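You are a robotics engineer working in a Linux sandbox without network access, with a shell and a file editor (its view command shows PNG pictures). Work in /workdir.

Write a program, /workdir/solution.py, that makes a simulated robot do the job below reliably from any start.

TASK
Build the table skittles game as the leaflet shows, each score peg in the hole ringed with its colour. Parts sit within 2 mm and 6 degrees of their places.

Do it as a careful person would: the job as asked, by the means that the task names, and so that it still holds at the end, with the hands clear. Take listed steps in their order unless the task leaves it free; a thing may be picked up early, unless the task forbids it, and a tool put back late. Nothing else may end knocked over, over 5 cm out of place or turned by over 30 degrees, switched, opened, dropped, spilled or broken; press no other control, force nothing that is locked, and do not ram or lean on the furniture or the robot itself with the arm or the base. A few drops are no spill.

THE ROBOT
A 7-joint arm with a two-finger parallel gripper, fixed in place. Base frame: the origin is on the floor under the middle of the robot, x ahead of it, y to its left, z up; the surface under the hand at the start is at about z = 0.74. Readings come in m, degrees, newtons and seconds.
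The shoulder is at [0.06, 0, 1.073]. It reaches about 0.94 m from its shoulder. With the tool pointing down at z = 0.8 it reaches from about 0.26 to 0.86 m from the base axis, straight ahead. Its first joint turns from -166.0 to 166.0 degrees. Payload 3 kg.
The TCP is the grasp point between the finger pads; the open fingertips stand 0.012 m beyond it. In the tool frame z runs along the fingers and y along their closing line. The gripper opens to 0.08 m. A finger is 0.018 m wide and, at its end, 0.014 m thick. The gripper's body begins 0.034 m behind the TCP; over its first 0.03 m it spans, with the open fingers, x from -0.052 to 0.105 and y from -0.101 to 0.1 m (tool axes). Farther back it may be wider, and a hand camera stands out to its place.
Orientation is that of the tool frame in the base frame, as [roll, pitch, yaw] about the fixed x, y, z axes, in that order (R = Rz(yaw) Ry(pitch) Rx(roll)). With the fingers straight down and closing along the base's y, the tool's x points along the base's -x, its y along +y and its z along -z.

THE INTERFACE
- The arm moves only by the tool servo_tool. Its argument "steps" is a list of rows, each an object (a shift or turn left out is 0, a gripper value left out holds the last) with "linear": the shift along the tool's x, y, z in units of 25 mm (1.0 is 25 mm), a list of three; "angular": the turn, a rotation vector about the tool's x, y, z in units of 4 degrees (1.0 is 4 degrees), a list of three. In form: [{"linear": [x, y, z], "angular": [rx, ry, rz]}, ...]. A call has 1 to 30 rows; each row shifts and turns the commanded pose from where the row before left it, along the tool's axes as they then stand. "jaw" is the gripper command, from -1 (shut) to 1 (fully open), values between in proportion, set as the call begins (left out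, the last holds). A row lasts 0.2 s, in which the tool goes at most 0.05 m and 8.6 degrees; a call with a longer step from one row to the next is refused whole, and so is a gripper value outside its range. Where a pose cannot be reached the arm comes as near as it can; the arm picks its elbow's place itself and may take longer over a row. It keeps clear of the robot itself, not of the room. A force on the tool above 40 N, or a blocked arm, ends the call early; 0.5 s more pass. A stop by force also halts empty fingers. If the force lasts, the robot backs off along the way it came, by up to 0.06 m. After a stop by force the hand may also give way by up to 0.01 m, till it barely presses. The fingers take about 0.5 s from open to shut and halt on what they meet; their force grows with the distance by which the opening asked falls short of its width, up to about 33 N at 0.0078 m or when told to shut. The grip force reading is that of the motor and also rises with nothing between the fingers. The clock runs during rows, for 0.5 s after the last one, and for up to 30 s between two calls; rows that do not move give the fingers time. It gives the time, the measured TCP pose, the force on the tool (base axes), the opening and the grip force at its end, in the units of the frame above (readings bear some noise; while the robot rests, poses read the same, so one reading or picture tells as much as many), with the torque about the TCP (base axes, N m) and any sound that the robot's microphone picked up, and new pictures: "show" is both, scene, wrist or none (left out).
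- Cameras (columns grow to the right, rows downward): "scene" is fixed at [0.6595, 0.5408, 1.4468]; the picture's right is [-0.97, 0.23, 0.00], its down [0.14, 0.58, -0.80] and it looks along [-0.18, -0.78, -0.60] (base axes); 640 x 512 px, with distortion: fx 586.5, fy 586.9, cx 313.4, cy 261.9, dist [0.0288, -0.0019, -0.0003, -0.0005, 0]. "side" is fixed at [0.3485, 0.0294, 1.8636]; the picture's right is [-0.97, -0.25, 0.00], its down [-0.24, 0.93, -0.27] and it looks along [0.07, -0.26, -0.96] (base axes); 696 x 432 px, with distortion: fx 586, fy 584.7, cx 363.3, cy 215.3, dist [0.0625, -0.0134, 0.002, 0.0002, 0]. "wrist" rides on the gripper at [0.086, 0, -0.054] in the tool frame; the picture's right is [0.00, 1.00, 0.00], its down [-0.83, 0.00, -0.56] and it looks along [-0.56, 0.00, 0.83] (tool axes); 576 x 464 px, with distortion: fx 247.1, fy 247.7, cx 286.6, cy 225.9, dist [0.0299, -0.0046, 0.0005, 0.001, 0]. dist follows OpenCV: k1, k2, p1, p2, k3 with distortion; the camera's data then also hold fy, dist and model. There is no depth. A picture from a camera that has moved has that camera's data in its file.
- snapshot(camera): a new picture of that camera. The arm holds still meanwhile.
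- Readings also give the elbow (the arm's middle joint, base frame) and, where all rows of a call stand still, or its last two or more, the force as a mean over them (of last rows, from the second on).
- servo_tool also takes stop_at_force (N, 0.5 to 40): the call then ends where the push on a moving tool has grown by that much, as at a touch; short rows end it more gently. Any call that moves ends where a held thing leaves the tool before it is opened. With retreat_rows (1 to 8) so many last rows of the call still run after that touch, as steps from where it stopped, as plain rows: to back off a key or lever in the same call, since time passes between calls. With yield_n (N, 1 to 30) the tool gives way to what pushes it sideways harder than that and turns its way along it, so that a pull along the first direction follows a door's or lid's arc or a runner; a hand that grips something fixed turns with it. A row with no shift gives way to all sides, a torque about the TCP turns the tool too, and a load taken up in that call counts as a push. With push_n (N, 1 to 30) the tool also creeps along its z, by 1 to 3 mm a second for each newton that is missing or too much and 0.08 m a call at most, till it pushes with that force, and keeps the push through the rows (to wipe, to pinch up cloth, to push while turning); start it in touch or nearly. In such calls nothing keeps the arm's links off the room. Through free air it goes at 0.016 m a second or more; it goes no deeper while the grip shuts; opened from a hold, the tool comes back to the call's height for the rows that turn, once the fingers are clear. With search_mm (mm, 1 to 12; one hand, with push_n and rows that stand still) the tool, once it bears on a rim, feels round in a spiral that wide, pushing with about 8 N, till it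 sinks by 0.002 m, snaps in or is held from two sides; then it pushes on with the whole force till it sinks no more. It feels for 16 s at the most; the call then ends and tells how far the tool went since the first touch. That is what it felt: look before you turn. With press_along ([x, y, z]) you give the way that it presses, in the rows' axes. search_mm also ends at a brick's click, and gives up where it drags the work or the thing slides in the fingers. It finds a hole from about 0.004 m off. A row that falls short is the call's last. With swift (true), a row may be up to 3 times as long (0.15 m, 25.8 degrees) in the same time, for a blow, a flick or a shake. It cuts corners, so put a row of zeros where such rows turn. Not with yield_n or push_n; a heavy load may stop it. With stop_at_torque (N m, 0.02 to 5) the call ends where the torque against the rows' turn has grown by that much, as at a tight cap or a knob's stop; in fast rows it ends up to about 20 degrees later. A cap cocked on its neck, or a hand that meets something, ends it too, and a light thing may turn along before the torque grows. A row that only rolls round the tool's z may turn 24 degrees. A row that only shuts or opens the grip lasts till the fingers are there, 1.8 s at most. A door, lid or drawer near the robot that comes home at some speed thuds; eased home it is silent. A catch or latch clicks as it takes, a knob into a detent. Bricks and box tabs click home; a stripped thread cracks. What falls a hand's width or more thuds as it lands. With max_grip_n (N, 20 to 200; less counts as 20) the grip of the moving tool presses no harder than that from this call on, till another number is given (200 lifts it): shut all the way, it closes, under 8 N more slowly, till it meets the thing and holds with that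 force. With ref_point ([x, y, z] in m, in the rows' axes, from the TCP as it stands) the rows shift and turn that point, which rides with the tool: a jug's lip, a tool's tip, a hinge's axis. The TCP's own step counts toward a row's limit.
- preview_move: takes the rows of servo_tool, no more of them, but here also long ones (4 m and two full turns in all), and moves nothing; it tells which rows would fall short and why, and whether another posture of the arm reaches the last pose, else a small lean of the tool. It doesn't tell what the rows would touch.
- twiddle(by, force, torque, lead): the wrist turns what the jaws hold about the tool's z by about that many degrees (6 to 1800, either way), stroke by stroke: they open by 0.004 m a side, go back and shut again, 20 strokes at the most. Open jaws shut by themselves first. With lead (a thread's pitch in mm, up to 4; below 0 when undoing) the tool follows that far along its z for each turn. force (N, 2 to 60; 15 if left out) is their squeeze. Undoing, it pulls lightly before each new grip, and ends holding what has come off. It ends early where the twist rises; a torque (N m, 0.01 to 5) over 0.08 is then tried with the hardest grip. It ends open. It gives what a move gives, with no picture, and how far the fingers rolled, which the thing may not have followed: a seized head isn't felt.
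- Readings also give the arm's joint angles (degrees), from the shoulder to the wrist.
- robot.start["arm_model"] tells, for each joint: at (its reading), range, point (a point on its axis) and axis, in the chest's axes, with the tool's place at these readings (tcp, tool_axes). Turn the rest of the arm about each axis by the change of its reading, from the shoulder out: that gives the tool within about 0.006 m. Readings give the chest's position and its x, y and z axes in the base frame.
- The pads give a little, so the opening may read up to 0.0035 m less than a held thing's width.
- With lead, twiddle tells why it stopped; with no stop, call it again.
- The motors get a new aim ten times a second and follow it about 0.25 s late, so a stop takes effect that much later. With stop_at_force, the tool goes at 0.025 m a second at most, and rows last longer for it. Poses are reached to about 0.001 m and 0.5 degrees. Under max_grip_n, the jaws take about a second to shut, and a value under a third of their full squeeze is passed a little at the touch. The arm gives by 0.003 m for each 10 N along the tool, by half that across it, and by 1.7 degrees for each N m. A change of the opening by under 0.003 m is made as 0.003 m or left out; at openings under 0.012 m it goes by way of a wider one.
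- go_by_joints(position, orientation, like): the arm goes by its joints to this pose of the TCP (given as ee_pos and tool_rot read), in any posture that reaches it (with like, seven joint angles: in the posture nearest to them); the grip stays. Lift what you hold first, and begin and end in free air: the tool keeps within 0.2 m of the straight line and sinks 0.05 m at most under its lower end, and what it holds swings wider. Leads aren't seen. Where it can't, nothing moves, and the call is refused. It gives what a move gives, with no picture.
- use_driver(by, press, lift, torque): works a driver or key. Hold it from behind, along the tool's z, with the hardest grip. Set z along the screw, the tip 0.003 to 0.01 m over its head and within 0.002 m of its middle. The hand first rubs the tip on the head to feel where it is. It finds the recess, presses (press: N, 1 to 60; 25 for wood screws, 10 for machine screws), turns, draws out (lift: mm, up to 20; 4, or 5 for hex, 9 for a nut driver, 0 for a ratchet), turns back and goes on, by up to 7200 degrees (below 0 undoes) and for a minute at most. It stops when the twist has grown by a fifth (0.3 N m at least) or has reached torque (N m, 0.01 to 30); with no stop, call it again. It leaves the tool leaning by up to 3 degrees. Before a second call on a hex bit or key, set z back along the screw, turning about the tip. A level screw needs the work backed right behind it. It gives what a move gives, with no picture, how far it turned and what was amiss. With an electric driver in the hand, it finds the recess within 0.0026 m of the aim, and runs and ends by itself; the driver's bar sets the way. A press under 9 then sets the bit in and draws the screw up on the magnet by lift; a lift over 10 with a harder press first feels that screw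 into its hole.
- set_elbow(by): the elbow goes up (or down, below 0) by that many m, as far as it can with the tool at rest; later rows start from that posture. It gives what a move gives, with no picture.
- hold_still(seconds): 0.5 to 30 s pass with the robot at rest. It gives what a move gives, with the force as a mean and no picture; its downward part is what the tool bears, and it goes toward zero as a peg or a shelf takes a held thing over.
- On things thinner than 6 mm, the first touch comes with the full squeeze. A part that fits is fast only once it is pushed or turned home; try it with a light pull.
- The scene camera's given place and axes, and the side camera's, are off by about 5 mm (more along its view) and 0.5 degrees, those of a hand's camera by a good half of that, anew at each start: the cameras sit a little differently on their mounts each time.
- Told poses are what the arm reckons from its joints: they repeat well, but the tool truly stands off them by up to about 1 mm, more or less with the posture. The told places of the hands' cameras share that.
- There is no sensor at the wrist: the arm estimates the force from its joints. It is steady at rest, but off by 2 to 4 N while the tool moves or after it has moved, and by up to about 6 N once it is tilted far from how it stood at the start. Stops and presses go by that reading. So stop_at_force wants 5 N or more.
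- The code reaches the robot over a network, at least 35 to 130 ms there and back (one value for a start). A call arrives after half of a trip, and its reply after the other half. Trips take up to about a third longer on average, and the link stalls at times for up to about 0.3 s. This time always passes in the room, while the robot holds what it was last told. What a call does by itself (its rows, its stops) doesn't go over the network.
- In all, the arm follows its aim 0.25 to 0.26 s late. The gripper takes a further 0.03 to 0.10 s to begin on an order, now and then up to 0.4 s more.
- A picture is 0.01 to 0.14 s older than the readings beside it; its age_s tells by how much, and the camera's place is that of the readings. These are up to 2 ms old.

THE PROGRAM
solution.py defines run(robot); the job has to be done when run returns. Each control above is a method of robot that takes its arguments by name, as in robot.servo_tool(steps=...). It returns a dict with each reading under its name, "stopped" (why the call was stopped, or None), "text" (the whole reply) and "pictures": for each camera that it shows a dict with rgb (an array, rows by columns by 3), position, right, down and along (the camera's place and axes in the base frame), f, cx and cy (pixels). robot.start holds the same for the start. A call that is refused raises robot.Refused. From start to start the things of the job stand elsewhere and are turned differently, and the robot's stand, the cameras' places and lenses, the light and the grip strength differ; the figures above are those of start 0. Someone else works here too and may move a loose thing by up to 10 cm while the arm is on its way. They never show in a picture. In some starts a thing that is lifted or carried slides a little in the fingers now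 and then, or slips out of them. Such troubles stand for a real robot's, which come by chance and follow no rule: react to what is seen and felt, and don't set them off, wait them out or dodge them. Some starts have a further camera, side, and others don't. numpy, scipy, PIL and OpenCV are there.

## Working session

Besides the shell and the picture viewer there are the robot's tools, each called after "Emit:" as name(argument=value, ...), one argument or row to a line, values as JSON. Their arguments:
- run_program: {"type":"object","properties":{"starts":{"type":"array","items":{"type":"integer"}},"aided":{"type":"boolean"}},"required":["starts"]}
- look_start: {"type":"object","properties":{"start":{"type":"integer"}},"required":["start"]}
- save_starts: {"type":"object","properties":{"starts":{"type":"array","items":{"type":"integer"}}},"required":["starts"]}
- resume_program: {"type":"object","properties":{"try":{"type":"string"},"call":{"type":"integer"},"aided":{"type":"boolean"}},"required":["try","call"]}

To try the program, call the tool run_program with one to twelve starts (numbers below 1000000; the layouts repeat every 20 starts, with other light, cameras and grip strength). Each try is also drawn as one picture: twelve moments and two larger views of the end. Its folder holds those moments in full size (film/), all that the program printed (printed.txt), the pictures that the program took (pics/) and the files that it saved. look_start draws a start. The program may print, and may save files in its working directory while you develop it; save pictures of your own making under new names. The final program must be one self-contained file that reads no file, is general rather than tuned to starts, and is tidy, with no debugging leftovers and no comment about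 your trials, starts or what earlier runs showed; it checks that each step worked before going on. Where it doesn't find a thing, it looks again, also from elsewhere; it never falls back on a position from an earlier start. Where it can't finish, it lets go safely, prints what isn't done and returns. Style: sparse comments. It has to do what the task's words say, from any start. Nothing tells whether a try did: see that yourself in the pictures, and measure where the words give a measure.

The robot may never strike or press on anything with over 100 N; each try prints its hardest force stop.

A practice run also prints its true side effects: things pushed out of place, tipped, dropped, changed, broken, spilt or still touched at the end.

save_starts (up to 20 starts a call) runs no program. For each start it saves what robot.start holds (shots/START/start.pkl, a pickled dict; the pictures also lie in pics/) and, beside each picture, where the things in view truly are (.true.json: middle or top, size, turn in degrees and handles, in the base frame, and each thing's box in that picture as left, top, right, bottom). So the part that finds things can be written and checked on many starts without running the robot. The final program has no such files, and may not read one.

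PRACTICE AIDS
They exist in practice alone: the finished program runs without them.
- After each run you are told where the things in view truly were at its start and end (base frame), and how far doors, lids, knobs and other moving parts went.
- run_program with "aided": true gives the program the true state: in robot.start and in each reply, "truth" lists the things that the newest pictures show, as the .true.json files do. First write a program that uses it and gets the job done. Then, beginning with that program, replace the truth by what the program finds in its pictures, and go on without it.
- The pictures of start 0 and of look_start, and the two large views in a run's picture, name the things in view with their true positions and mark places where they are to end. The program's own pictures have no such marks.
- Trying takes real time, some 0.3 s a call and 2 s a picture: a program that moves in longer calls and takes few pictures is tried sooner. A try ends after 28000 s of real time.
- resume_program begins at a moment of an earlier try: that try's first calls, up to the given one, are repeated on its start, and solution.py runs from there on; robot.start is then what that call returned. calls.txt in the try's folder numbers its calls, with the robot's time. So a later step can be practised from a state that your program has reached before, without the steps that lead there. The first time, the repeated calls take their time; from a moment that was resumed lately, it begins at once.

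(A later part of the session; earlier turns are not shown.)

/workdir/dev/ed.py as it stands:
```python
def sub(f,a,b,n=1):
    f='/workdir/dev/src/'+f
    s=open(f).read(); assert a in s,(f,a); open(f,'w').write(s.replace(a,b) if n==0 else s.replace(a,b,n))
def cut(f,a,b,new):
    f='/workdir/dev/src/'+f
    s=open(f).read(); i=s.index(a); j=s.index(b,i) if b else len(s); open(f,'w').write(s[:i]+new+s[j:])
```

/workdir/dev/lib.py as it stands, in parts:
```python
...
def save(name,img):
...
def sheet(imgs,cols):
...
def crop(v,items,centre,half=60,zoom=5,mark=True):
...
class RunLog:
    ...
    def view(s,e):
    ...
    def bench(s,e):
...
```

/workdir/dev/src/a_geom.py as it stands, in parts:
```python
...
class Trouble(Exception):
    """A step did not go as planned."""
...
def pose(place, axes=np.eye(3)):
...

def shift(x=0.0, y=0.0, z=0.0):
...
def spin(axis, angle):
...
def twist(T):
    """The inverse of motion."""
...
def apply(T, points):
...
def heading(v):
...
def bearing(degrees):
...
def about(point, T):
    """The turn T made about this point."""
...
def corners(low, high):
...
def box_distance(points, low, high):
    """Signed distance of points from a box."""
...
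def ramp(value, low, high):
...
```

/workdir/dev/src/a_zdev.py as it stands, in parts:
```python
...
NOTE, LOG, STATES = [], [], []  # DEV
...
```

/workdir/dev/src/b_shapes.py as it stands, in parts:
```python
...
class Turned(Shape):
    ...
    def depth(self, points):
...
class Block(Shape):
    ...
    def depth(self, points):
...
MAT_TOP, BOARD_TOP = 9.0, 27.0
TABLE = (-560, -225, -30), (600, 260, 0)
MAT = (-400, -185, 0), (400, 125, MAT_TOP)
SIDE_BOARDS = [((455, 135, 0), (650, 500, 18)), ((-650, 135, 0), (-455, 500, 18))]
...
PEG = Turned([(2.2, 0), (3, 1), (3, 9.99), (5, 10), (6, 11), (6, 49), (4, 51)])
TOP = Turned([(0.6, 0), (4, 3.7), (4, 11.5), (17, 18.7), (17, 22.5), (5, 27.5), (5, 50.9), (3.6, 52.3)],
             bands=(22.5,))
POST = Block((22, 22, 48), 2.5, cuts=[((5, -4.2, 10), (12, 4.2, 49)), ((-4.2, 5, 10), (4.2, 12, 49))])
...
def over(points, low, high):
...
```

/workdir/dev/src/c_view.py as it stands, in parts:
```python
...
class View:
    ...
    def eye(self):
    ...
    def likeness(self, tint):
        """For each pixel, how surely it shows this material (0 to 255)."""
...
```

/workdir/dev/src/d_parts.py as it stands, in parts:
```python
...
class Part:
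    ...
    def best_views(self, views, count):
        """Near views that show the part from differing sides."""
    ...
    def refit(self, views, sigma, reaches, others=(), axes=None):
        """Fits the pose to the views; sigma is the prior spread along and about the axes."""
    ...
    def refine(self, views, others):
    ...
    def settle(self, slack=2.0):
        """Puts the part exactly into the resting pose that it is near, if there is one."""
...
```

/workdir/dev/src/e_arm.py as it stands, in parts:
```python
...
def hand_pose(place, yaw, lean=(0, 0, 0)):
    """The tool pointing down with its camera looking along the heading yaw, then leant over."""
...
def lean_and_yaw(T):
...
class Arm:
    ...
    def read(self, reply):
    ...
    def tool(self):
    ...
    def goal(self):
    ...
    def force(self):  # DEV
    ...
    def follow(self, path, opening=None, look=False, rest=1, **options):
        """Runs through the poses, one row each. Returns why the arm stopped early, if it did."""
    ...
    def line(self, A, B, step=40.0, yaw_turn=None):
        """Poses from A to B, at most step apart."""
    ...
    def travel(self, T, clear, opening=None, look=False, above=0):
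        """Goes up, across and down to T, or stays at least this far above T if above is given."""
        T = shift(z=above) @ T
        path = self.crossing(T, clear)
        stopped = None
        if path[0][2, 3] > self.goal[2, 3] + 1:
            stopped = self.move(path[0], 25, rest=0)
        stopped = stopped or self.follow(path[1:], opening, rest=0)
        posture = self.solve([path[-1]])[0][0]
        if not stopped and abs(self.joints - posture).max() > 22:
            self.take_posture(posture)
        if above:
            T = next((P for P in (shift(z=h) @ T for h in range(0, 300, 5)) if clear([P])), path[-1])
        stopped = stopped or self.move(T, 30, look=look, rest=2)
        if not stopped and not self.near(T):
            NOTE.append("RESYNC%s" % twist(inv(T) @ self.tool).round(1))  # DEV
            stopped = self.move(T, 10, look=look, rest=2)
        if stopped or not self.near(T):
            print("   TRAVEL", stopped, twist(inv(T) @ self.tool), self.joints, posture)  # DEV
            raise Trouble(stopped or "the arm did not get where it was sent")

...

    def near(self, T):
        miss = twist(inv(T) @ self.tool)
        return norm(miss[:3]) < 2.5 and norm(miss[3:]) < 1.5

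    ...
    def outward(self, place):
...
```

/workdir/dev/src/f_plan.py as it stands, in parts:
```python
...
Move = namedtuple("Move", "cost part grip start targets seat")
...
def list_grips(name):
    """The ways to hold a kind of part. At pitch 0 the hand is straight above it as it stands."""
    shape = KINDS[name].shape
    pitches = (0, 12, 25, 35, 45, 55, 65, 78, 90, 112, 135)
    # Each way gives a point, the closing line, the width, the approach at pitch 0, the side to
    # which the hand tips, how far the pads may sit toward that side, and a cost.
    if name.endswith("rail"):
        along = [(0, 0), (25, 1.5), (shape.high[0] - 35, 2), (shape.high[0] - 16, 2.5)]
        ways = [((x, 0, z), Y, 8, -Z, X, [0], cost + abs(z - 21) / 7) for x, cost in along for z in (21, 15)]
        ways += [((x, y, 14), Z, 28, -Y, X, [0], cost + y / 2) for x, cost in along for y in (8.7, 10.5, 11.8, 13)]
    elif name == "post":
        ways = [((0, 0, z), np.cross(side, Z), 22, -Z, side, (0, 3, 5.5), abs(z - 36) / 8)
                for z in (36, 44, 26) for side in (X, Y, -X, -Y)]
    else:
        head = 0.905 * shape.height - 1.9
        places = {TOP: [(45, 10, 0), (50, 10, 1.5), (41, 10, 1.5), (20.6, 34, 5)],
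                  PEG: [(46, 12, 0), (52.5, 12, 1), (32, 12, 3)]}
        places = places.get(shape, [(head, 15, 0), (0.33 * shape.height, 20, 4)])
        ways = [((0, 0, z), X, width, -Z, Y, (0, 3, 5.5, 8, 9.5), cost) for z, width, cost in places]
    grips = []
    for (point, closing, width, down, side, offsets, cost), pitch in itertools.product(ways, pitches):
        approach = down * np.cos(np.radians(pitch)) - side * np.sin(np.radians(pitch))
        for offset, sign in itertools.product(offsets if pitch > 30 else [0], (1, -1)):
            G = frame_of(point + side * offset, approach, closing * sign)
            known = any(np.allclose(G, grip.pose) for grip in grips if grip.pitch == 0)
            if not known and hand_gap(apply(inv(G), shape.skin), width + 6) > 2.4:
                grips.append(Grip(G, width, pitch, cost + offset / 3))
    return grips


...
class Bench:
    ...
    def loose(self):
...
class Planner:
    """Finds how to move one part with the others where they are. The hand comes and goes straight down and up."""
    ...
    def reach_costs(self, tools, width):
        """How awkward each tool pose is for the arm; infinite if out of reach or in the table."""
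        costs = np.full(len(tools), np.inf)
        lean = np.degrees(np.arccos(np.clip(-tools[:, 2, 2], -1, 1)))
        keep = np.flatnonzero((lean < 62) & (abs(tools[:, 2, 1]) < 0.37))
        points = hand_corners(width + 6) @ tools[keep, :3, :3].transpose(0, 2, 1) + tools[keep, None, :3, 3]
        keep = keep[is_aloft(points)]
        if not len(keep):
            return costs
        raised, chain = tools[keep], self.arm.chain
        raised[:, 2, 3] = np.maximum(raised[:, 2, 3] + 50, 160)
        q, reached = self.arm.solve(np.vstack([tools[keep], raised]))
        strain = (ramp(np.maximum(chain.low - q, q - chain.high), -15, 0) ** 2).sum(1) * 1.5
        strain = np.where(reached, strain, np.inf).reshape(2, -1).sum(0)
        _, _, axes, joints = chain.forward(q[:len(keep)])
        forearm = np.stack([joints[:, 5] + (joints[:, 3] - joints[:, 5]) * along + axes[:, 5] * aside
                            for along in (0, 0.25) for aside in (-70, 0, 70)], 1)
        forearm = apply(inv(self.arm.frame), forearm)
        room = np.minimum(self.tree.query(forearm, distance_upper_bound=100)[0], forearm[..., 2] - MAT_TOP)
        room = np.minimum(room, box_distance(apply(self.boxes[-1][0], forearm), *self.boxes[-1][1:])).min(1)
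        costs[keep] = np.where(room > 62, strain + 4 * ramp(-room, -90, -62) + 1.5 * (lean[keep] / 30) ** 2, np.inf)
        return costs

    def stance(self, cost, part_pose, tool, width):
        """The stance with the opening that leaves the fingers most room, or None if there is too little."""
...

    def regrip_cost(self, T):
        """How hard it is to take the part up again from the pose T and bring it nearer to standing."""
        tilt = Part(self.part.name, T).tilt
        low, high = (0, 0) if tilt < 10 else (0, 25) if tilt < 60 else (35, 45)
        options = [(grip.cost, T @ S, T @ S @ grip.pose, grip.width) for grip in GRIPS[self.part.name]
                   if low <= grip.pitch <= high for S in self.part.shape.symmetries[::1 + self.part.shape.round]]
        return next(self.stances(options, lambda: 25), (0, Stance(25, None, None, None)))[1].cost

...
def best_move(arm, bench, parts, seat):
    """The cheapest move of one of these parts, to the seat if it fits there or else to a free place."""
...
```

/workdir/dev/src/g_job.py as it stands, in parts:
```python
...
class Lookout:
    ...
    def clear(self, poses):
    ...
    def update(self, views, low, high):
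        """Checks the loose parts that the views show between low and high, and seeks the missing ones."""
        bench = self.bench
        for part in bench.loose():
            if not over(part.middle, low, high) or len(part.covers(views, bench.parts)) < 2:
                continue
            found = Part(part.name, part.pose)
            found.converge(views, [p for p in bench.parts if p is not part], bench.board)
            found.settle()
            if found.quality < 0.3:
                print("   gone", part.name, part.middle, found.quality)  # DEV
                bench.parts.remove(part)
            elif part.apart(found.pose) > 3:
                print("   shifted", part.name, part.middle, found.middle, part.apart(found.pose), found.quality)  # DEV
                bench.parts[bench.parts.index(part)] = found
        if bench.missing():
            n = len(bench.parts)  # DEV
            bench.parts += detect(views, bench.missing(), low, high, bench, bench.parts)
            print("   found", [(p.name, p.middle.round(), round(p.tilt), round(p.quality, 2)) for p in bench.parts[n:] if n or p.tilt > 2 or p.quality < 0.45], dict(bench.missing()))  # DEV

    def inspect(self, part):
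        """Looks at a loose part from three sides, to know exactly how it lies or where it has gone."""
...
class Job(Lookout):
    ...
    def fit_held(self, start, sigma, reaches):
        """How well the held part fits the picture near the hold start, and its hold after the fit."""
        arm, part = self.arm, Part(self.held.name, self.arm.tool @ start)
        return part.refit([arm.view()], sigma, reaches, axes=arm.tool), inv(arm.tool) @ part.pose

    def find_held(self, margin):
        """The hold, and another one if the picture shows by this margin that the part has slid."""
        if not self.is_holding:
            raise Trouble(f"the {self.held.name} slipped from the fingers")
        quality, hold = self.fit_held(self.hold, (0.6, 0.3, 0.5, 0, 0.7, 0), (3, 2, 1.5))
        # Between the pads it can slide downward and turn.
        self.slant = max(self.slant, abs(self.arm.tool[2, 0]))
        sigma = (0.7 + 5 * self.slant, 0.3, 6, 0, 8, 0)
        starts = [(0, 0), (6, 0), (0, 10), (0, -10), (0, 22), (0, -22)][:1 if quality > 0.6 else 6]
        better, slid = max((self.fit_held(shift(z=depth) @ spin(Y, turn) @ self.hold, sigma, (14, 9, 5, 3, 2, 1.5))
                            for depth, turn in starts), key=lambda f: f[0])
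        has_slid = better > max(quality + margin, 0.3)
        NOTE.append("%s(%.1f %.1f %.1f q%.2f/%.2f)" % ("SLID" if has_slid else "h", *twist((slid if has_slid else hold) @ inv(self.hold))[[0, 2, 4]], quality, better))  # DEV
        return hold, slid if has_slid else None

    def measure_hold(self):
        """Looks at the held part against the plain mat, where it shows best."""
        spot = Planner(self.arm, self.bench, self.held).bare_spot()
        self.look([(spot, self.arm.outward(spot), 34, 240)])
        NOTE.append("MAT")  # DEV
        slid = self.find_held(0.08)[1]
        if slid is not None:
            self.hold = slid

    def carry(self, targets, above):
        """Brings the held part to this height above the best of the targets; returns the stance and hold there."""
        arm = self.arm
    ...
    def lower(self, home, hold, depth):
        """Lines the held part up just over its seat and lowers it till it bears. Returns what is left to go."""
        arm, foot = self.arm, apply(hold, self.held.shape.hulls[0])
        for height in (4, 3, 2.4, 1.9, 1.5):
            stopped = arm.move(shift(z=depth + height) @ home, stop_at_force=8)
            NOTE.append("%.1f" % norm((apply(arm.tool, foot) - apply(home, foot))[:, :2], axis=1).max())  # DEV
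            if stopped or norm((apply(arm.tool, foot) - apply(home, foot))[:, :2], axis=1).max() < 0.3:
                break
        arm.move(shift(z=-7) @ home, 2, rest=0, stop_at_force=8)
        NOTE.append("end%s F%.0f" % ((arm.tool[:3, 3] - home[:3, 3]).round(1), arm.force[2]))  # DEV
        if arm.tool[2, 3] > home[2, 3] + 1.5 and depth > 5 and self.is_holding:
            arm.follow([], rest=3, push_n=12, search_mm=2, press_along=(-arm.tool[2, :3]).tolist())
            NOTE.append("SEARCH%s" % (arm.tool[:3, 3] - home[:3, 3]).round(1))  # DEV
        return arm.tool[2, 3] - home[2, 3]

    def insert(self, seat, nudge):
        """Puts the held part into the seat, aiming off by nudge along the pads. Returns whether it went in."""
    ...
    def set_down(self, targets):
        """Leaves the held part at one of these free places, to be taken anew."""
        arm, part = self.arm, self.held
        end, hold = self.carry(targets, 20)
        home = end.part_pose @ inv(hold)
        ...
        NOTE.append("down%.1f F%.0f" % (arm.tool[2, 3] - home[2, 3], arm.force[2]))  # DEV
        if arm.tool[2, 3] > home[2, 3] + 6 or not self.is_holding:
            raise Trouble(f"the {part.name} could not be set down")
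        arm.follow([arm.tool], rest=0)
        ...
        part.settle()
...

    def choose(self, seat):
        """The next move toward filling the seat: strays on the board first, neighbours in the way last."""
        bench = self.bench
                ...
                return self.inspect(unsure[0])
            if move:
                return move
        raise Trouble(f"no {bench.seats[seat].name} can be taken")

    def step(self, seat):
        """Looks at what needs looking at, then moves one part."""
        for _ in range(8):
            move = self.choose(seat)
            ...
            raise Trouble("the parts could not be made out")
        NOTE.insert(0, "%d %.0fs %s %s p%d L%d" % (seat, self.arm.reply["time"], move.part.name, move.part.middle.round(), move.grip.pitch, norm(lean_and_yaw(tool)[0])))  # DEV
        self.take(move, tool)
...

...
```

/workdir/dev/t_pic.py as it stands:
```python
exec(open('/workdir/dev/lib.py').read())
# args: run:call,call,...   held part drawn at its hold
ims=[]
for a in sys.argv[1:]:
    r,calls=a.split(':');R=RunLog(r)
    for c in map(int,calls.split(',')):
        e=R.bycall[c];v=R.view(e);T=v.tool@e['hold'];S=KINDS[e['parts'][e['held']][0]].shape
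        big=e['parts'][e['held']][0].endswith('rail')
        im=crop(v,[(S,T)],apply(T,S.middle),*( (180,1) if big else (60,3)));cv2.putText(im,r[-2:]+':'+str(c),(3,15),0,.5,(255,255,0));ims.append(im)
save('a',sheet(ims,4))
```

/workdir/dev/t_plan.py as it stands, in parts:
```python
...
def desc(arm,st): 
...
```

```bash
cd /workdir; python3 - <<'E'
exec(open('/workdir/dev/ed.py').read())
cut('e_arm.py','''        if not stopped and abs(self.joints - posture)''','''    def near(self''','''        if not stopped and (above or not self.near(path[-1]) or abs(self.joints - posture).max() > 22):
            self.take_posture(posture)
        if above:
            T = next((P for P in (shift(z=h) @ T for h in range(0, 300, 5)) if clear([P])), path[-1])
        stopped = stopped or self.move(T, 30, look=look, rest=2)
        if stopped or not self.near(T):
            print("   TRAVEL", stopped, twist(inv(T) @ self.tool), self.joints, posture)  # DEV
            raise Trouble(stopped or "the arm did not get where it was sent")

    def take_posture(self, joints):
        """Brings the elbow back up and the tool exactly to its aim; both wander as rows add up."""
        turn = Rotation.from_matrix(self.aim[:3, :3]).as_euler("xyz", degrees=True)
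        before, miss = self.joints, twist(inv(self.aim) @ self.reached)  # DEV
        try:
            self.read(self.robot.go_by_joints(position=(self.aim[:3, 3] / 1000).tolist(),
                                              orientation=turn.tolist(), like=joints.tolist()))
            if self.reply["stopped"]:
                self.aim = self.reached
                raise Trouble(self.reply["stopped"])
        except self.robot.Refused:
            print("   REFUSED", __import__("sys").exc_info()[1])  # DEV
            self.read(self.robot.set_elbow(by=0.2))
        if abs(before - joints).max() > 70 or abs(miss).max() > 4: print("   posture", miss.round(), before.round(), joints.round(), self.joints.round())  # DEV

''')
sub('f_plan.py','''        strain = np.where(reached''','''        strain += 3 * ramp(abs(q[:, 4]), 60, 110) + 2 * ramp(-q[:, 5], -25, -5)
        strain = np.where(reached''')
sub('f_plan.py','''        ways = [((0, 0, z), np.cross(side, Z), 22, -Z, side, (0, 3, 5.5), abs(z - 36) / 8)
                for z in (36, 44, 26) for side in (X, Y, -X, -Y)]''','''        ways = [((0, 0, z), np.cross(side, Z), 22, -Z, side, (0, 3, 5.5), abs(z - 36) / 8)
                for z in (36, 44, 26, 12) for side in (X, Y, -X, -Y)]''')
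sub('f_plan.py','''    def regrip_cost(self''','''    def drag(self):
        """A move that slides the part toward more room under the tips of the shut fingers, or None."""
        part, skin = self.part, self.part.skin
        boxes = [box for box in self.boxes + [(np.eye(4), *MAT)] if box[2][2] > skin[:, 2].min() + 2]
        others = [(inv(p.pose), p.shape) for p in self.bench.parts if p is not part]

        def room(way):
            return min([40] + [box_distance(apply(T, skin + way), low, high).min() for T, low, high in boxes] +
                       [-shape.depth(apply(T, skin + way)).max() for T, shape in others])

        def cost(way):
            far = norm((part.middle + way - self.arm.shoulder)[:2])
            return norm(way) / 8 + abs(far - 540) / 20 - room(way) + np.random.uniform(0, 8)

        top = skin[norm(skin - part.middle - Z * 40, axis=1).argmin()]
        top = np.r_[top[:2], skin[norm((skin - top)[:, :2], axis=1) < 12, 2].max()]
        tips = corners((-9.2, -14.3, 11.5), (9.2, 14.3, 11.5))
        tools = [hand_pose(top, yaw, bearing(self.arm.outward(top) - 90) * lean)
                 for lean in (0, 20, 35) for yaw in range(0, 360, 15)]
        tools = np.array([pose(top - min(apply(T, tips[:1] * [0, 0, 1]), key=norm)) @ T for T in tools])
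        tools[:, 2, 3] += [top[2] - apply(T, tips)[:, 2].min() for T in tools]
        for way in sorted((bearing(t) * s for t in range(0, 360, 20) for s in (25, 45, 70)), key=cost):
            steps = [way * share for share in (0, 0.25, 0.5, 0.75, 1)]
            if not over(skin + way, *WORKPLACE).all() or min(map(room, steps)) < min(room(0), 2) - 1.5:
                continue
            costs = self.reach_costs(tools, -6) + self.reach_costs(pose(way) @ tools, -6)
            for k in np.argsort(costs)[:np.isfinite(costs).sum()]:
                stances = [self.stance(0, pose(d) @ part.pose, pose(d + Z * 3) @ tools[k], -6) for d in steps]
                if all(stances):
                    return Move(0, part, None, stances[0], [(0, pose(way) @ part.pose)], None)
        return None

    def regrip_cost(self''')
sub('f_plan.py','''        tools = np.array([pose(top - min(apply(T, tips[:1] * [0, 0, 1]), key=norm)) @ T for T in tools])
''','''        tools = np.array(tools) @ shift(z=-11.5)
''')
sub('b_shapes.py','''TABLE = (-560, -225, -30), (600, 260, 0)
''','''TABLE = (-560, -225, -30), (600, 260, 0)  # DEV
WORKPLACE = (-530, -205), (530, 200)
''')
# job
sub('g_job.py','''            found.settle()
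            if found.quality < 0.3:''','''            found.settle()
            if found.quality < 0.3:''')
sub('g_job.py','''                bench.parts[bench.parts.index(part)] = found
''','''                bench.parts[bench.parts.index(part)] = found
                found.refine(found.best_views(views, 7), bench.parts)
''')
cut('g_job.py','''        starts = [(0, 0), (6, 0)''','''        has_slid =''','''        starts = [spin(Y, turn) for turn in (0, 10, -10, 22, -22)]
        starts += [shift(depth * self.slant * side, 0, depth) for depth in (6, 12, 17)
                   for side in ((0, 1, -1) if self.slant > 0.3 else (0,))]
        better, slid = max((self.fit_held(start @ self.hold, sigma, (14, 9, 5, 3, 2, 1.5))
                            for start in starts[:1 if quality > 0.6 else None]), key=lambda f: f[0])
''')
sub('g_job.py','''        if slid is not None:
            self.hold = slid
''','''        if slid is not None:
            self.hold = slid
            if self.held.shape not in (PEG, TOP):
                raise Trouble(f"the {self.held.name} slid in the fingers and has to be taken anew")
''')
cut('g_job.py','''        for height in (4, 3, 2.4''','''        arm.move(shift(z=-7) @ home, 2''','''        brink = shift(z=depth + 2) @ home
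        # The arm comes to rest anywhere within half a millimetre of its aim, so it comes till it stands well.
        for n in range(8):
            aside = pose(bearing(137 * n) + Z * 3.5) @ about(home[:3, 3], spin(Z, 1.2 * (-1) ** n))
            stopped = arm.follow([aside @ brink, brink], stop_at_force=8)
            miss = norm((apply(arm.tool, foot) - apply(home, foot))[:, :2], axis=1).max()
            NOTE.append("%.1f" % miss)  # DEV
            if stopped or miss < 0.3 + 0.04 * n:
                break
''')
sub('g_job.py','''home[2, 3] + 6 or not self.is_holding''','''home[2, 3] + 20 or not self.is_holding''')
sub('g_job.py','''    def choose(self, seat):
        """The next move toward filling the seat: strays on the board first, neighbours in the way last."""''','''    def drag(self, move, tool):
        """Presses lightly on a part that cannot be gripped where it lies, and slides it clear."""
        arm, part = self.arm, move.part
        way = move.targets[0][1] @ inv(part.pose)
        arm.follow([shift(z=arm.goal[2, 3] - tool[2, 3]) @ tool], 0, rest=3)
        if not arm.move(shift(z=5) @ tool, 5, stop_at_force=10):
            arm.move(shift(z=-12) @ tool, 1.5, rest=0, stop_at_force=6)
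        NOTE.append("DRAG%s touch%.1f F%s" % (way[:2, 3].round(), arm.tool[2, 3] - tool[2, 3] + 3, arm.force.round()))  # DEV
        if arm.tool[2, 3] < tool[2, 3] + 4:
            pressed = shift(z=-2) @ arm.goal
            arm.follow([pressed] + arm.line(pressed, way @ pressed, 4), stop_at_force=25)
            NOTE.append("F%s" % arm.force.round())  # DEV
            part.pose = way @ part.pose
        arm.move(shift(z=55) @ arm.goal, 15)
        self.inspect(part)

    def choose(self, seat):
        """The next move toward filling the seat: strays on the board first, making room last."""''')
sub('g_job.py','''            if move:
                return move
        raise Trouble(f"no {bench''','''            if move:
                return move
        for part in mine:
            move = Planner(self.arm, bench, part).drag()
            if move:
                return move
        raise Trouble(f"no {bench''')
sub('g_job.py','''        NOTE.insert(0, "%d %.0fs''','''        if move.grip is None:
            return self.drag(move, tool)
        NOTE.insert(0, "%d %.0fs''')
E
grep -n "TABLE\b" dev/src/*.py; cat dev/t_slide.py; cat > dev/t_a.py <<'E'
src=open('/workdir/dev/t_why.py').read().split("if __name__=='__main__':\n    ims")[0];exec(src)
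for r,name in (('017_start29','short rail'),('017_start32','short rail'),('017_start35','post'),('017_start36','post')):
    R=RunLog(r);b=R.bench(R.log[-1]);arm=R.arm();p=[p for p in b.loose() if p.name==name][0]
    t=time.time();m=best_move(arm,b,[p],[s for s in b.seats if s.name==name][0])
    if m: print(r,'move',m.grip.pitch,m.grip.pose[:3,3],desc(arm,m.start),desc(arm,best_move.end),Part(name,best_move.end.part_pose).tilt)
    for _ in range(2):
        m=Planner(arm,b,p).drag()
        print(r,p.middle,m and (m.start.tool[:3,3],lean_and_yaw(m.start.tool),(m.targets[0][1]-p.pose)[:3,3]),time.time()-t)
E
python3 dev/t_a.py
```

```text
dev/src/b_shapes.py:133:TABLE = (-560, -225, -30), (600, 260, 0)  # DEV
exec(open('/workdir/dev/lib.py').read())
def fit_held(v,name,start,sigma,reaches):
    p=Part(name,v.tool@start);q=p.refit([v],sigma,reaches,axes=v.tool);return q,inv(v.tool)@p.pose,p.met,fit.swell
def across(v,name,A,B):
    S=KINDS[name].shape
    pts=S.middle*[[0],[2]] if S.round else S.hulls[0]
    a,b=apply(v.tool@A,pts),apply(v.tool@B,pts);r=unit(a-v.eye);d=b-a
    return norm(d-r*(d*r).sum(1)[:,None],axis=1).max()
for run in sys.argv[1:]:
    R=RunLog(run);print(run);out=[]
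    for e in R.log:
        if e['held'] is None or 'fit_held' not in e['who']: continue
        v=R.view(e);name=e['parts'][e['held']][0];hold=e['hold']
        firm=fit_held(v,name,hold,(0.6,0.3,0.5,0,0.7,0),(3,2,1.5))
        starts=[(0,0),(6,0),(0,10),(0,-10),(0,22),(0,-22)][:1 if firm[0]>0.6 else 6]
        slid=max((fit_held(v,name,shift(z=d)@spin(Y,t)@hold,(0.7,0.3,6,0,8,0),(14,9,5,3,2,1.5)) for d,t in starts),key=lambda f:f[0])
        f,s=twist(firm[1]@inv(hold))[[0,2,4]],twist(slid[1]@inv(hold))[[0,2,4]]
        a=across(v,name,hold,slid[1])
        if slid[0]>firm[0]+0.08: print('  ',e['call'],name,'firm',f.round(1),'%.2f m%.2f'%(firm[0],firm[2]),'wide',s.round(1),'%.2f m%.2f'%(slid[0],slid[2]),'acr %.1f'%a,'sw %.2f %.2f'%(firm[3],slid[3]))
        out.append((name,*f,firm[0]))
017_start29 [-416.35  -32.2     4.  ] (array([-418.35,  -32.15,   22.5 ]), (array([0., 0., 0.]), np.float64(59.99999999999999)), array([-45.,   0.,   0.])) 12.4600350856781
017_start29 [-416.35  -32.2     4.  ] (array([-418.35,  -32.15,   22.5 ]), (array([0., 0., 0.]), np.float64(59.99999999999999)), array([-45.,   0.,   0.])) 12.647315979003906
017_start32 [-269.39  -14.79   24.96] (array([-269.49,   -4.45,   49.88]), (array([0., 0., 0.]), np.float64(-75.00000000000003)), array([-35.  ,  60.62,   0.  ])) 10.001513481140137
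017_start32 [-269.39  -14.79   24.96] (array([-269.49,   -4.45,   49.88]), (array([0., 0., 0.]), np.float64(-75.00000000000003)), array([12.16, 68.94,  0.  ])) 10.192726135253906
017_start35 move 135 [ 5.5  0.  12. ] L44 o36 c8 L45 o36 c15 90.0
017_start35 [-226.54   96.73   33.  ] (array([-223.53,   95.93,   71.5 ]), (array([0., 0., 0.]), np.float64(45.0)), array([25.,  0.,  0.])) 2.859297037124634
017_start35 [-226.54   96.73   33.  ] (array([-223.53,   95.93,   71.5 ]), (array([0., 0., 0.]), np.float64(45.0)), array([23.49, -8.55,  0.  ])) 3.0286762714385986
017_start36 [-153.46    7.     20.  ] (array([-155.01,    4.31,   45.5 ]), (array([0., 0., 0.]), np.float64(14.999999999999998)), array([-23.49,   8.55,   0.  ])) 9.547049045562744
017_start36 [-153.46    7.     20.  ] (array([-155.01,    4.31,   45.5 ]), (array([0., 0., 0.]), np.float64(14.999999999999998)), array([-19.15,  16.07,   0.  ])) 9.705698013305664
```

```bash
cd /workdir; python3 - <<'E'
exec(open('/workdir/dev/ed.py').read())
sub('f_plan.py','''        tools = [hand_pose(top, yaw, bearing(self.arm.outward(top) - 90) * lean)
                 for lean in (0, 20, 35) for yaw in range(0, 360, 15)]
''','''        along = heading(max(part.pose[:2, :3].T * np.ptp(part.shape.skin, axis=0)[:, None], key=norm))
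        tools = [hand_pose(top, along + yaw, bearing(self.arm.outward(top) - 90) * lean)
                 for lean in (0, 20, 35) for yaw in (0, 90, 180, 270)]
''')
E
cat > dev/t_slide.py <<'E'
exec(open('/workdir/dev/lib.py').read())
class A: pass
for run in sys.argv[1:]:
    R=RunLog(run);out=[];prev=None
    for e in R.log:
        if e['held'] is None or 'fit_held' not in e['who'] and 'find_held' not in e['who'] and 'measure_hold' not in e['who']: continue
        v=R.view(e);j=Job.__new__(Job);j.arm=A();j.arm.tool=v.tool;j.arm.view=lambda:v;j.arm.width=50
        j.held=Part(e['parts'][e['held']][0],np.eye(4));j.hold=e['hold'];j.span=0
        j.slant=abs(((inv(j.hold))[:3,:3].T@(e['parts'][e['held']][1][:3,:3].T@Z))[0]) if 0 else abs((e['parts'][e['held']][1]@inv(j.hold))[2,0])
        NOTE.clear();mat='measure_hold' in e['who'];h,s=j.find_held(0.08 if mat else 0.15)
        if s is not None or float(NOTE[0].split('q')[1].split('/')[0])<0.13: out.append('%d %s%s %s'%(e['call'],j.held.name[:6],'@MAT' if mat else '',NOTE[0]))
    print(run[-2:],' | '.join(out),flush=True)
E
(python3 dev/t_slide.py 017_start{21,27,29,30,32,34,35,36,37} > /tmp/s1.txt &  python3 dev/t_slide.py 017_start{38,39,46} 016_start{22,23,24,25,26,28} > /tmp/s2.txt; wait); cat /tmp/s1.txt /tmp/s2.txt
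```

```text
21 66 post SLID(-0.2 14.8 -1.9 q0.27/0.72) | 78 post@MAT h(0.0 0.0 0.0 q0.07/0.20) | 80 post SLID(-0.0 14.6 -0.4 q0.30/0.66) | 84 post SLID(-0.1 14.6 0.3 q0.18/0.55) | 88 post SLID(-0.1 14.7 0.3 q0.16/0.55) | 92 post SLID(-0.2 14.7 0.3 q0.15/0.55) | 320 short  SLID(2.2 15.2 9.3 q0.30/0.53) | 323 short @MAT SLID(2.5 15.5 5.4 q0.51/0.72) | 325 short  SLID(2.0 -3.2 -13.2 q0.56/0.74) | 353 short @MAT SLID(0.2 0.8 17.1 q0.02/0.45) | 365 short @MAT h(-0.0 -0.0 0.0 q0.01/0.14) | 367 short  h(-0.0 0.0 0.0 q0.07/0.15) | 379 short @MAT h(-0.0 0.0 0.0 q0.01/0.03) | 381 short  h(-0.0 0.0 0.0 q0.01/0.03) | 393 short @MAT h(0.0 0.0 -0.0 q0.01/0.03) | 396 short  h(-0.0 0.0 -0.0 q0.01/0.04) | 400 short  h(0.0 -0.0 0.0 q0.01/0.03) | 404 short  h(0.0 -0.0 0.0 q0.01/0.03)
27 228 short @MAT SLID(0.2 1.0 -5.7 q0.42/0.69)
29 122 post SLID(0.2 17.1 3.1 q0.22/0.52) | 126 post SLID(0.1 17.2 2.6 q0.24/0.57) | 130 post SLID(0.1 17.0 2.3 q0.25/0.60) | 222 post SLID(-0.6 7.5 12.5 q0.17/0.57) | 401 short  SLID(-0.1 13.3 -0.0 q0.28/0.81) | 403 short @MAT SLID(-0.2 13.4 -0.1 q0.19/0.80)
30 229 long r@MAT SLID(0.9 0.7 8.6 q0.19/0.77)
32 644 skittl SLID(-0.1 -0.2 4.5 q0.12/0.48) | 646 skittl@MAT SLID(-0.0 -0.4 4.6 q0.20/0.42)
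34 
35 221 post SLID(1.0 3.2 8.0 q0.23/0.81) | 224 post@MAT SLID(1.6 2.3 8.0 q0.23/0.83)
36 
37 261 short @MAT SLID(-0.3 -0.3 -12.3 q0.31/0.65)
38 705 skittl SLID(-0.3 13.1 -1.0 q0.15/0.69) | 707 skittl@MAT SLID(0.2 13.0 -1.3 q0.08/0.85)
39 314 long r SLID(0.7 13.6 2.2 q0.20/0.50) | 316 long r@MAT SLID(0.2 11.5 1.2 q0.29/0.71) | 389 short @MAT SLID(-0.5 -0.9 -18.0 q0.35/0.60) | 391 short  SLID(0.4 -0.1 5.7 q0.49/0.65) | 454 skittl SLID(-0.0 11.2 -0.2 q0.13/0.65) | 456 skittl@MAT SLID(0.2 11.2 -0.1 q0.08/0.71)
46 
22 194 short  SLID(0.5 -1.5 -9.5 q0.41/0.68) | 384 red pe SLID(-0.6 5.5 -5.2 q0.52/0.74)
23 351 skittl SLID(-0.2 3.2 -0.3 q0.12/0.49) | 359 skittl SLID(-0.4 -0.9 -2.4 q0.29/0.49) | 412 skittl SLID(0.1 -0.8 -5.6 q0.24/0.57)
24 564 blue p SLID(-0.0 2.0 -5.7 q0.39/0.87) | 589 blue p SLID(-0.0 -4.3 3.6 q0.72/0.89)
25 361 skittl h(-0.0 -0.0 0.0 q0.10/0.16)
26 395 skittl SLID(0.0 -0.6 -3.1 q0.28/0.45) | 406 skittl SLID(-0.1 0.6 2.9 q0.43/0.66) | 467 skittl SLID(-0.5 0.1 -3.9 q0.33/0.78) | 486 skittl SLID(-0.2 -0.0 -5.5 q0.31/0.90) | 542 skittl SLID(-0.0 0.1 -4.0 q0.43/0.69) | 610 skittl SLID(0.0 0.8 2.8 q0.37/0.56) | 622 skittl SLID(-0.0 -0.6 -3.7 q0.34/0.66) | 633 skittl SLID(0.3 0.9 3.6 q0.51/0.79) | 671 skittl SLID(0.0 0.0 -4.7 q0.34/0.67) | 683 skittl SLID(0.2 -1.2 -1.6 q0.42/0.60)
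28 
```

```bash
cd /workdir; python3 dev/t_pic.py 017_start21:78,320,323,325,353,365,379,396
```

```text
(no output)
```

View /workdir/v/a.png

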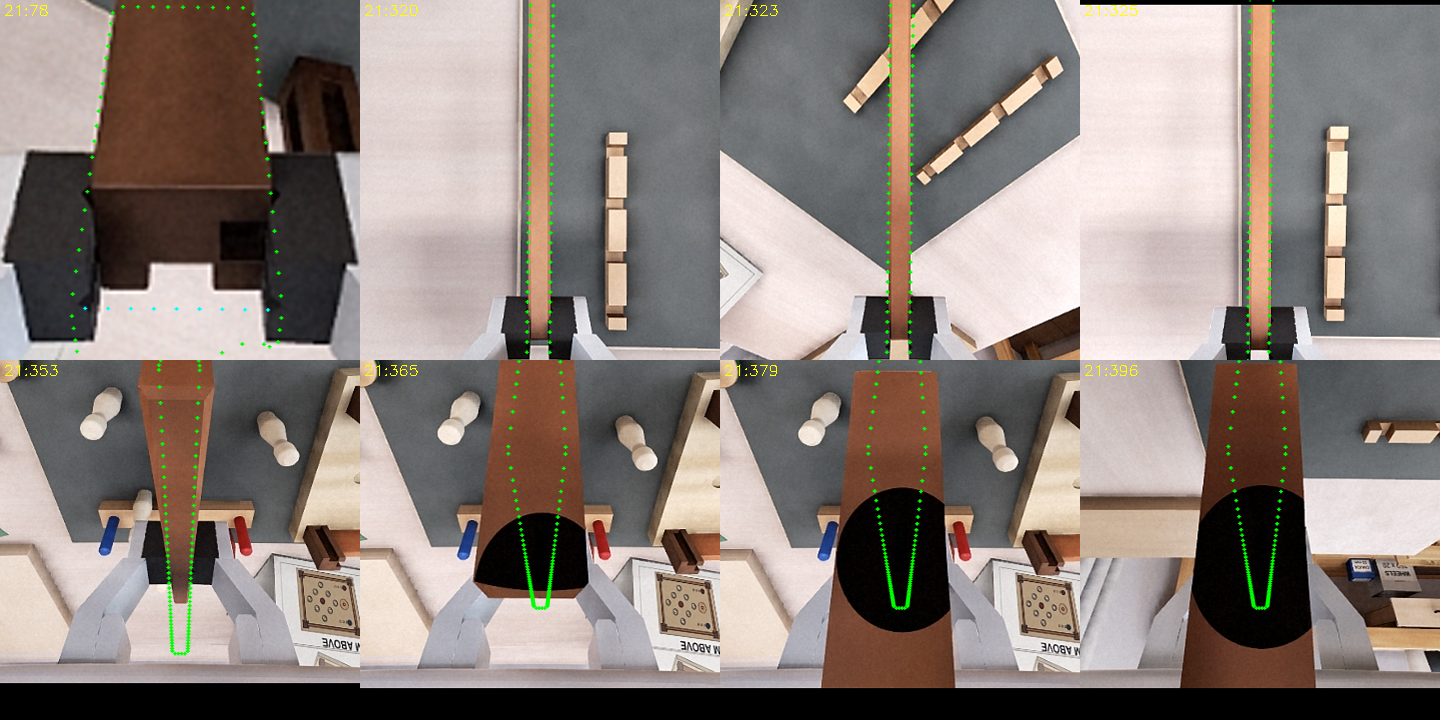

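```bash
cd /workdir; cat > dev/t_a.py <<'E'
exec(open('/workdir/dev/lib.py').read())
R=RunLog('017_start21');ims=[]
for c in (78,80):
  e=R.bycall[c];v=R.view(e)
  for d in (12,14.7,17):
    for reaches in ((14,9,5,3,2,1.5),(7,5,3,2,1.5)):
        p=Part('post',v.tool@shift(z=d)@e['hold']);q=p.refit([v],(0.7,.3,6,0,8,0),reaches,axes=v.tool);print(c,d,twist(inv(v.tool)@p.pose@inv(e['hold'])),round(q,2),round(p.met,2))
  ims+=[crop(v,[(POST,v.tool@shift(z=14.7)@e['hold'])],p.middle,100,2)]
  v.rgb=np.dstack([v.likeness('post')/255.]*3);ims+=[crop(v,[],p.middle,100,2)]
save('a',sheet(ims,4))
E
python3 dev/t_a.py
```

```text
78 12 [ 0.03  0.14 14.58 -0.    0.24  0.  ] 0.2 0.99
78 12 [ 0.02  0.14 14.58 -0.    0.25  0.  ] 0.2 0.99
78 14.7 [ 0.01  0.14 14.59 -0.    0.24  0.  ] 0.2 0.99
78 14.7 [ 0.01  0.14 14.59 -0.    0.24  0.  ] 0.2 0.99
78 17 [ 0.    0.14 14.6  -0.    0.24  0.  ] 0.2 0.99
78 17 [-0.02  0.14 14.62 -0.    0.23  0.  ] 0.2 0.99
80 12 [-0.01  0.19 14.64  0.   -0.39 -0.  ] 0.66 0.95
80 12 [ 0.67  0.2  11.59  0.    3.42 -0.  ] 0.47 0.68
80 14.7 [-0.03  0.18 14.65  0.   -0.35 -0.  ] 0.66 0.95
80 14.7 [-0.01  0.18 14.65  0.   -0.37 -0.  ] 0.66 0.95
80 17 [-0.01  0.19 14.64  0.   -0.37 -0.  ] 0.66 0.95
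80 17 [-0.02  0.18 14.65  0.   -0.36 -0.  ] 0.66 0.95
```

View /workdir/v/a.png

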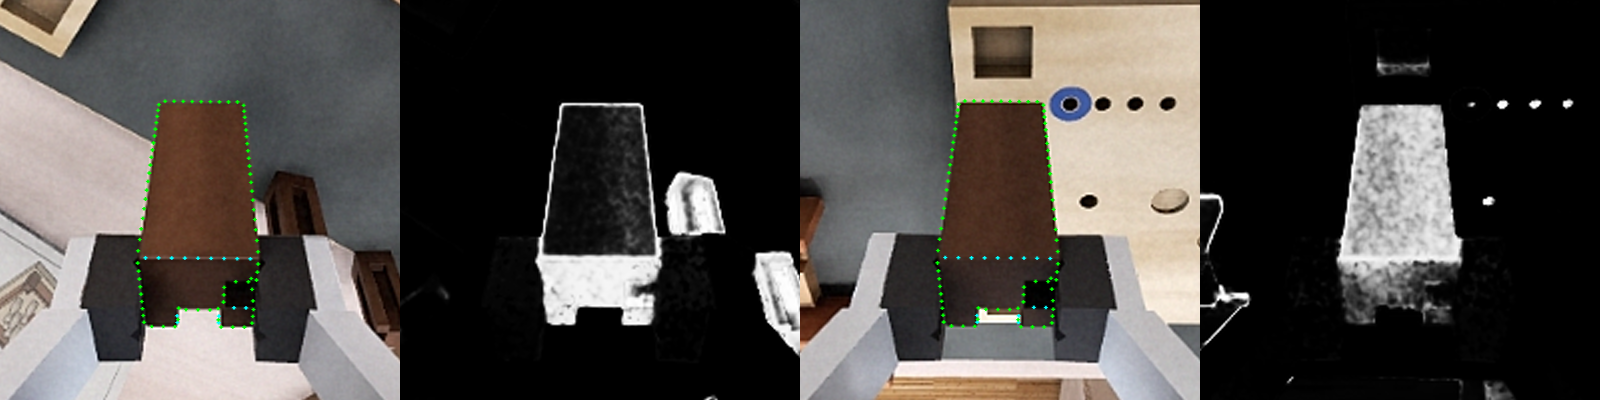

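```bash
cd /workdir; python3 - <<'E'
exec(open('/workdir/dev/ed.py').read())
sub('g_job.py','''        return part.refit([arm.view()], sigma, reaches, axes=arm.tool), inv(arm.tool) @ part.pose
''','''        part.refit([arm.view()], sigma, reaches, axes=arm.tool)
        return (part.quality + part.met) / 2, inv(arm.tool) @ part.pose
''')
E
sed -i 's/\[:1 if quality > 0.6 else None\]/[:1 if quality > 0.7 else None]/; s/max(quality + margin, 0.3)/max(quality + margin, 0.45)/' dev/src/g_job.py
sed -i "s/<0.13: out/<0.25: out/" dev/t_slide.py
(python3 dev/t_slide.py 017_start{21,27,29,30,32,34} > /tmp/s1.txt &  python3 dev/t_slide.py 017_start{35,36,37,38,39,46} > /tmp/s2.txt; wait); cat /tmp/s1.txt /tmp/s2.txt
```

```text
21 66 post SLID(-0.2 14.8 -1.9 q0.35/0.85) | 78 post@MAT SLID(-0.0 14.6 0.2 q0.18/0.59) | 80 post SLID(-0.0 14.6 -0.4 q0.39/0.81) | 84 post SLID(-0.1 14.6 0.3 q0.26/0.75) | 88 post SLID(-0.1 14.7 0.3 q0.23/0.76) | 92 post SLID(-0.2 14.7 0.3 q0.22/0.77) | 320 short  SLID(2.2 15.2 9.3 q0.38/0.65) | 323 short @MAT SLID(2.5 15.5 5.4 q0.58/0.77) | 353 short @MAT SLID(0.2 0.8 17.1 q0.03/0.56) | 365 short @MAT h(-0.0 -0.0 0.0 q0.02/0.19) | 367 short  h(-0.0 0.0 0.0 q0.09/0.20) | 379 short @MAT h(-0.0 0.0 0.0 q0.01/0.08) | 381 short  h(-0.0 0.0 0.0 q0.02/0.08) | 393 short @MAT h(0.0 0.0 -0.0 q0.01/0.09) | 396 short  h(-0.0 0.0 -0.0 q0.01/0.12) | 400 short  h(0.0 -0.0 0.0 q0.01/0.09) | 404 short  h(0.0 -0.0 0.0 q0.02/0.09)
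27 228 short @MAT SLID(0.2 1.0 -5.7 q0.53/0.82)
29 118 post SLID(0.6 16.5 2.8 q0.43/0.64) | 122 post SLID(0.2 17.1 3.1 q0.30/0.68) | 126 post SLID(0.1 17.2 2.6 q0.33/0.75) | 130 post SLID(0.1 17.0 2.3 q0.34/0.77) | 222 post SLID(-0.6 7.5 12.5 q0.28/0.75) | 401 short  SLID(-0.1 13.3 -0.0 q0.36/0.85) | 403 short @MAT SLID(-0.2 13.4 -0.1 q0.29/0.88)
30 229 long r@MAT SLID(0.9 0.7 8.6 q0.23/0.88)
32 644 skittl SLID(0.0 -0.4 4.6 q0.16/0.70) | 646 skittl@MAT SLID(-0.0 -0.4 4.6 q0.28/0.65)
34 
35 221 post SLID(1.0 3.2 8.0 q0.24/0.84) | 224 post@MAT SLID(1.6 2.3 8.0 q0.23/0.85)
36 
37 261 short @MAT SLID(-0.3 -0.3 -12.3 q0.43/0.83)
38 705 skittl SLID(-0.3 13.1 -1.0 q0.18/0.80) | 707 skittl@MAT SLID(0.2 13.0 -1.3 q0.10/0.91)
39 314 long r SLID(0.7 13.6 2.2 q0.35/0.72) | 316 long r@MAT SLID(0.2 11.5 1.2 q0.40/0.84) | 389 short @MAT SLID(-0.5 -0.9 -18.0 q0.48/0.77) | 391 short  SLID(0.4 -0.1 5.7 q0.61/0.81) | 395 short  SLID(5.5 4.1 7.8 q0.64/0.79) | 454 skittl SLID(0.1 10.7 0.2 q0.18/0.79) | 456 skittl@MAT SLID(0.2 11.2 -0.1 q0.10/0.84)
46 
```

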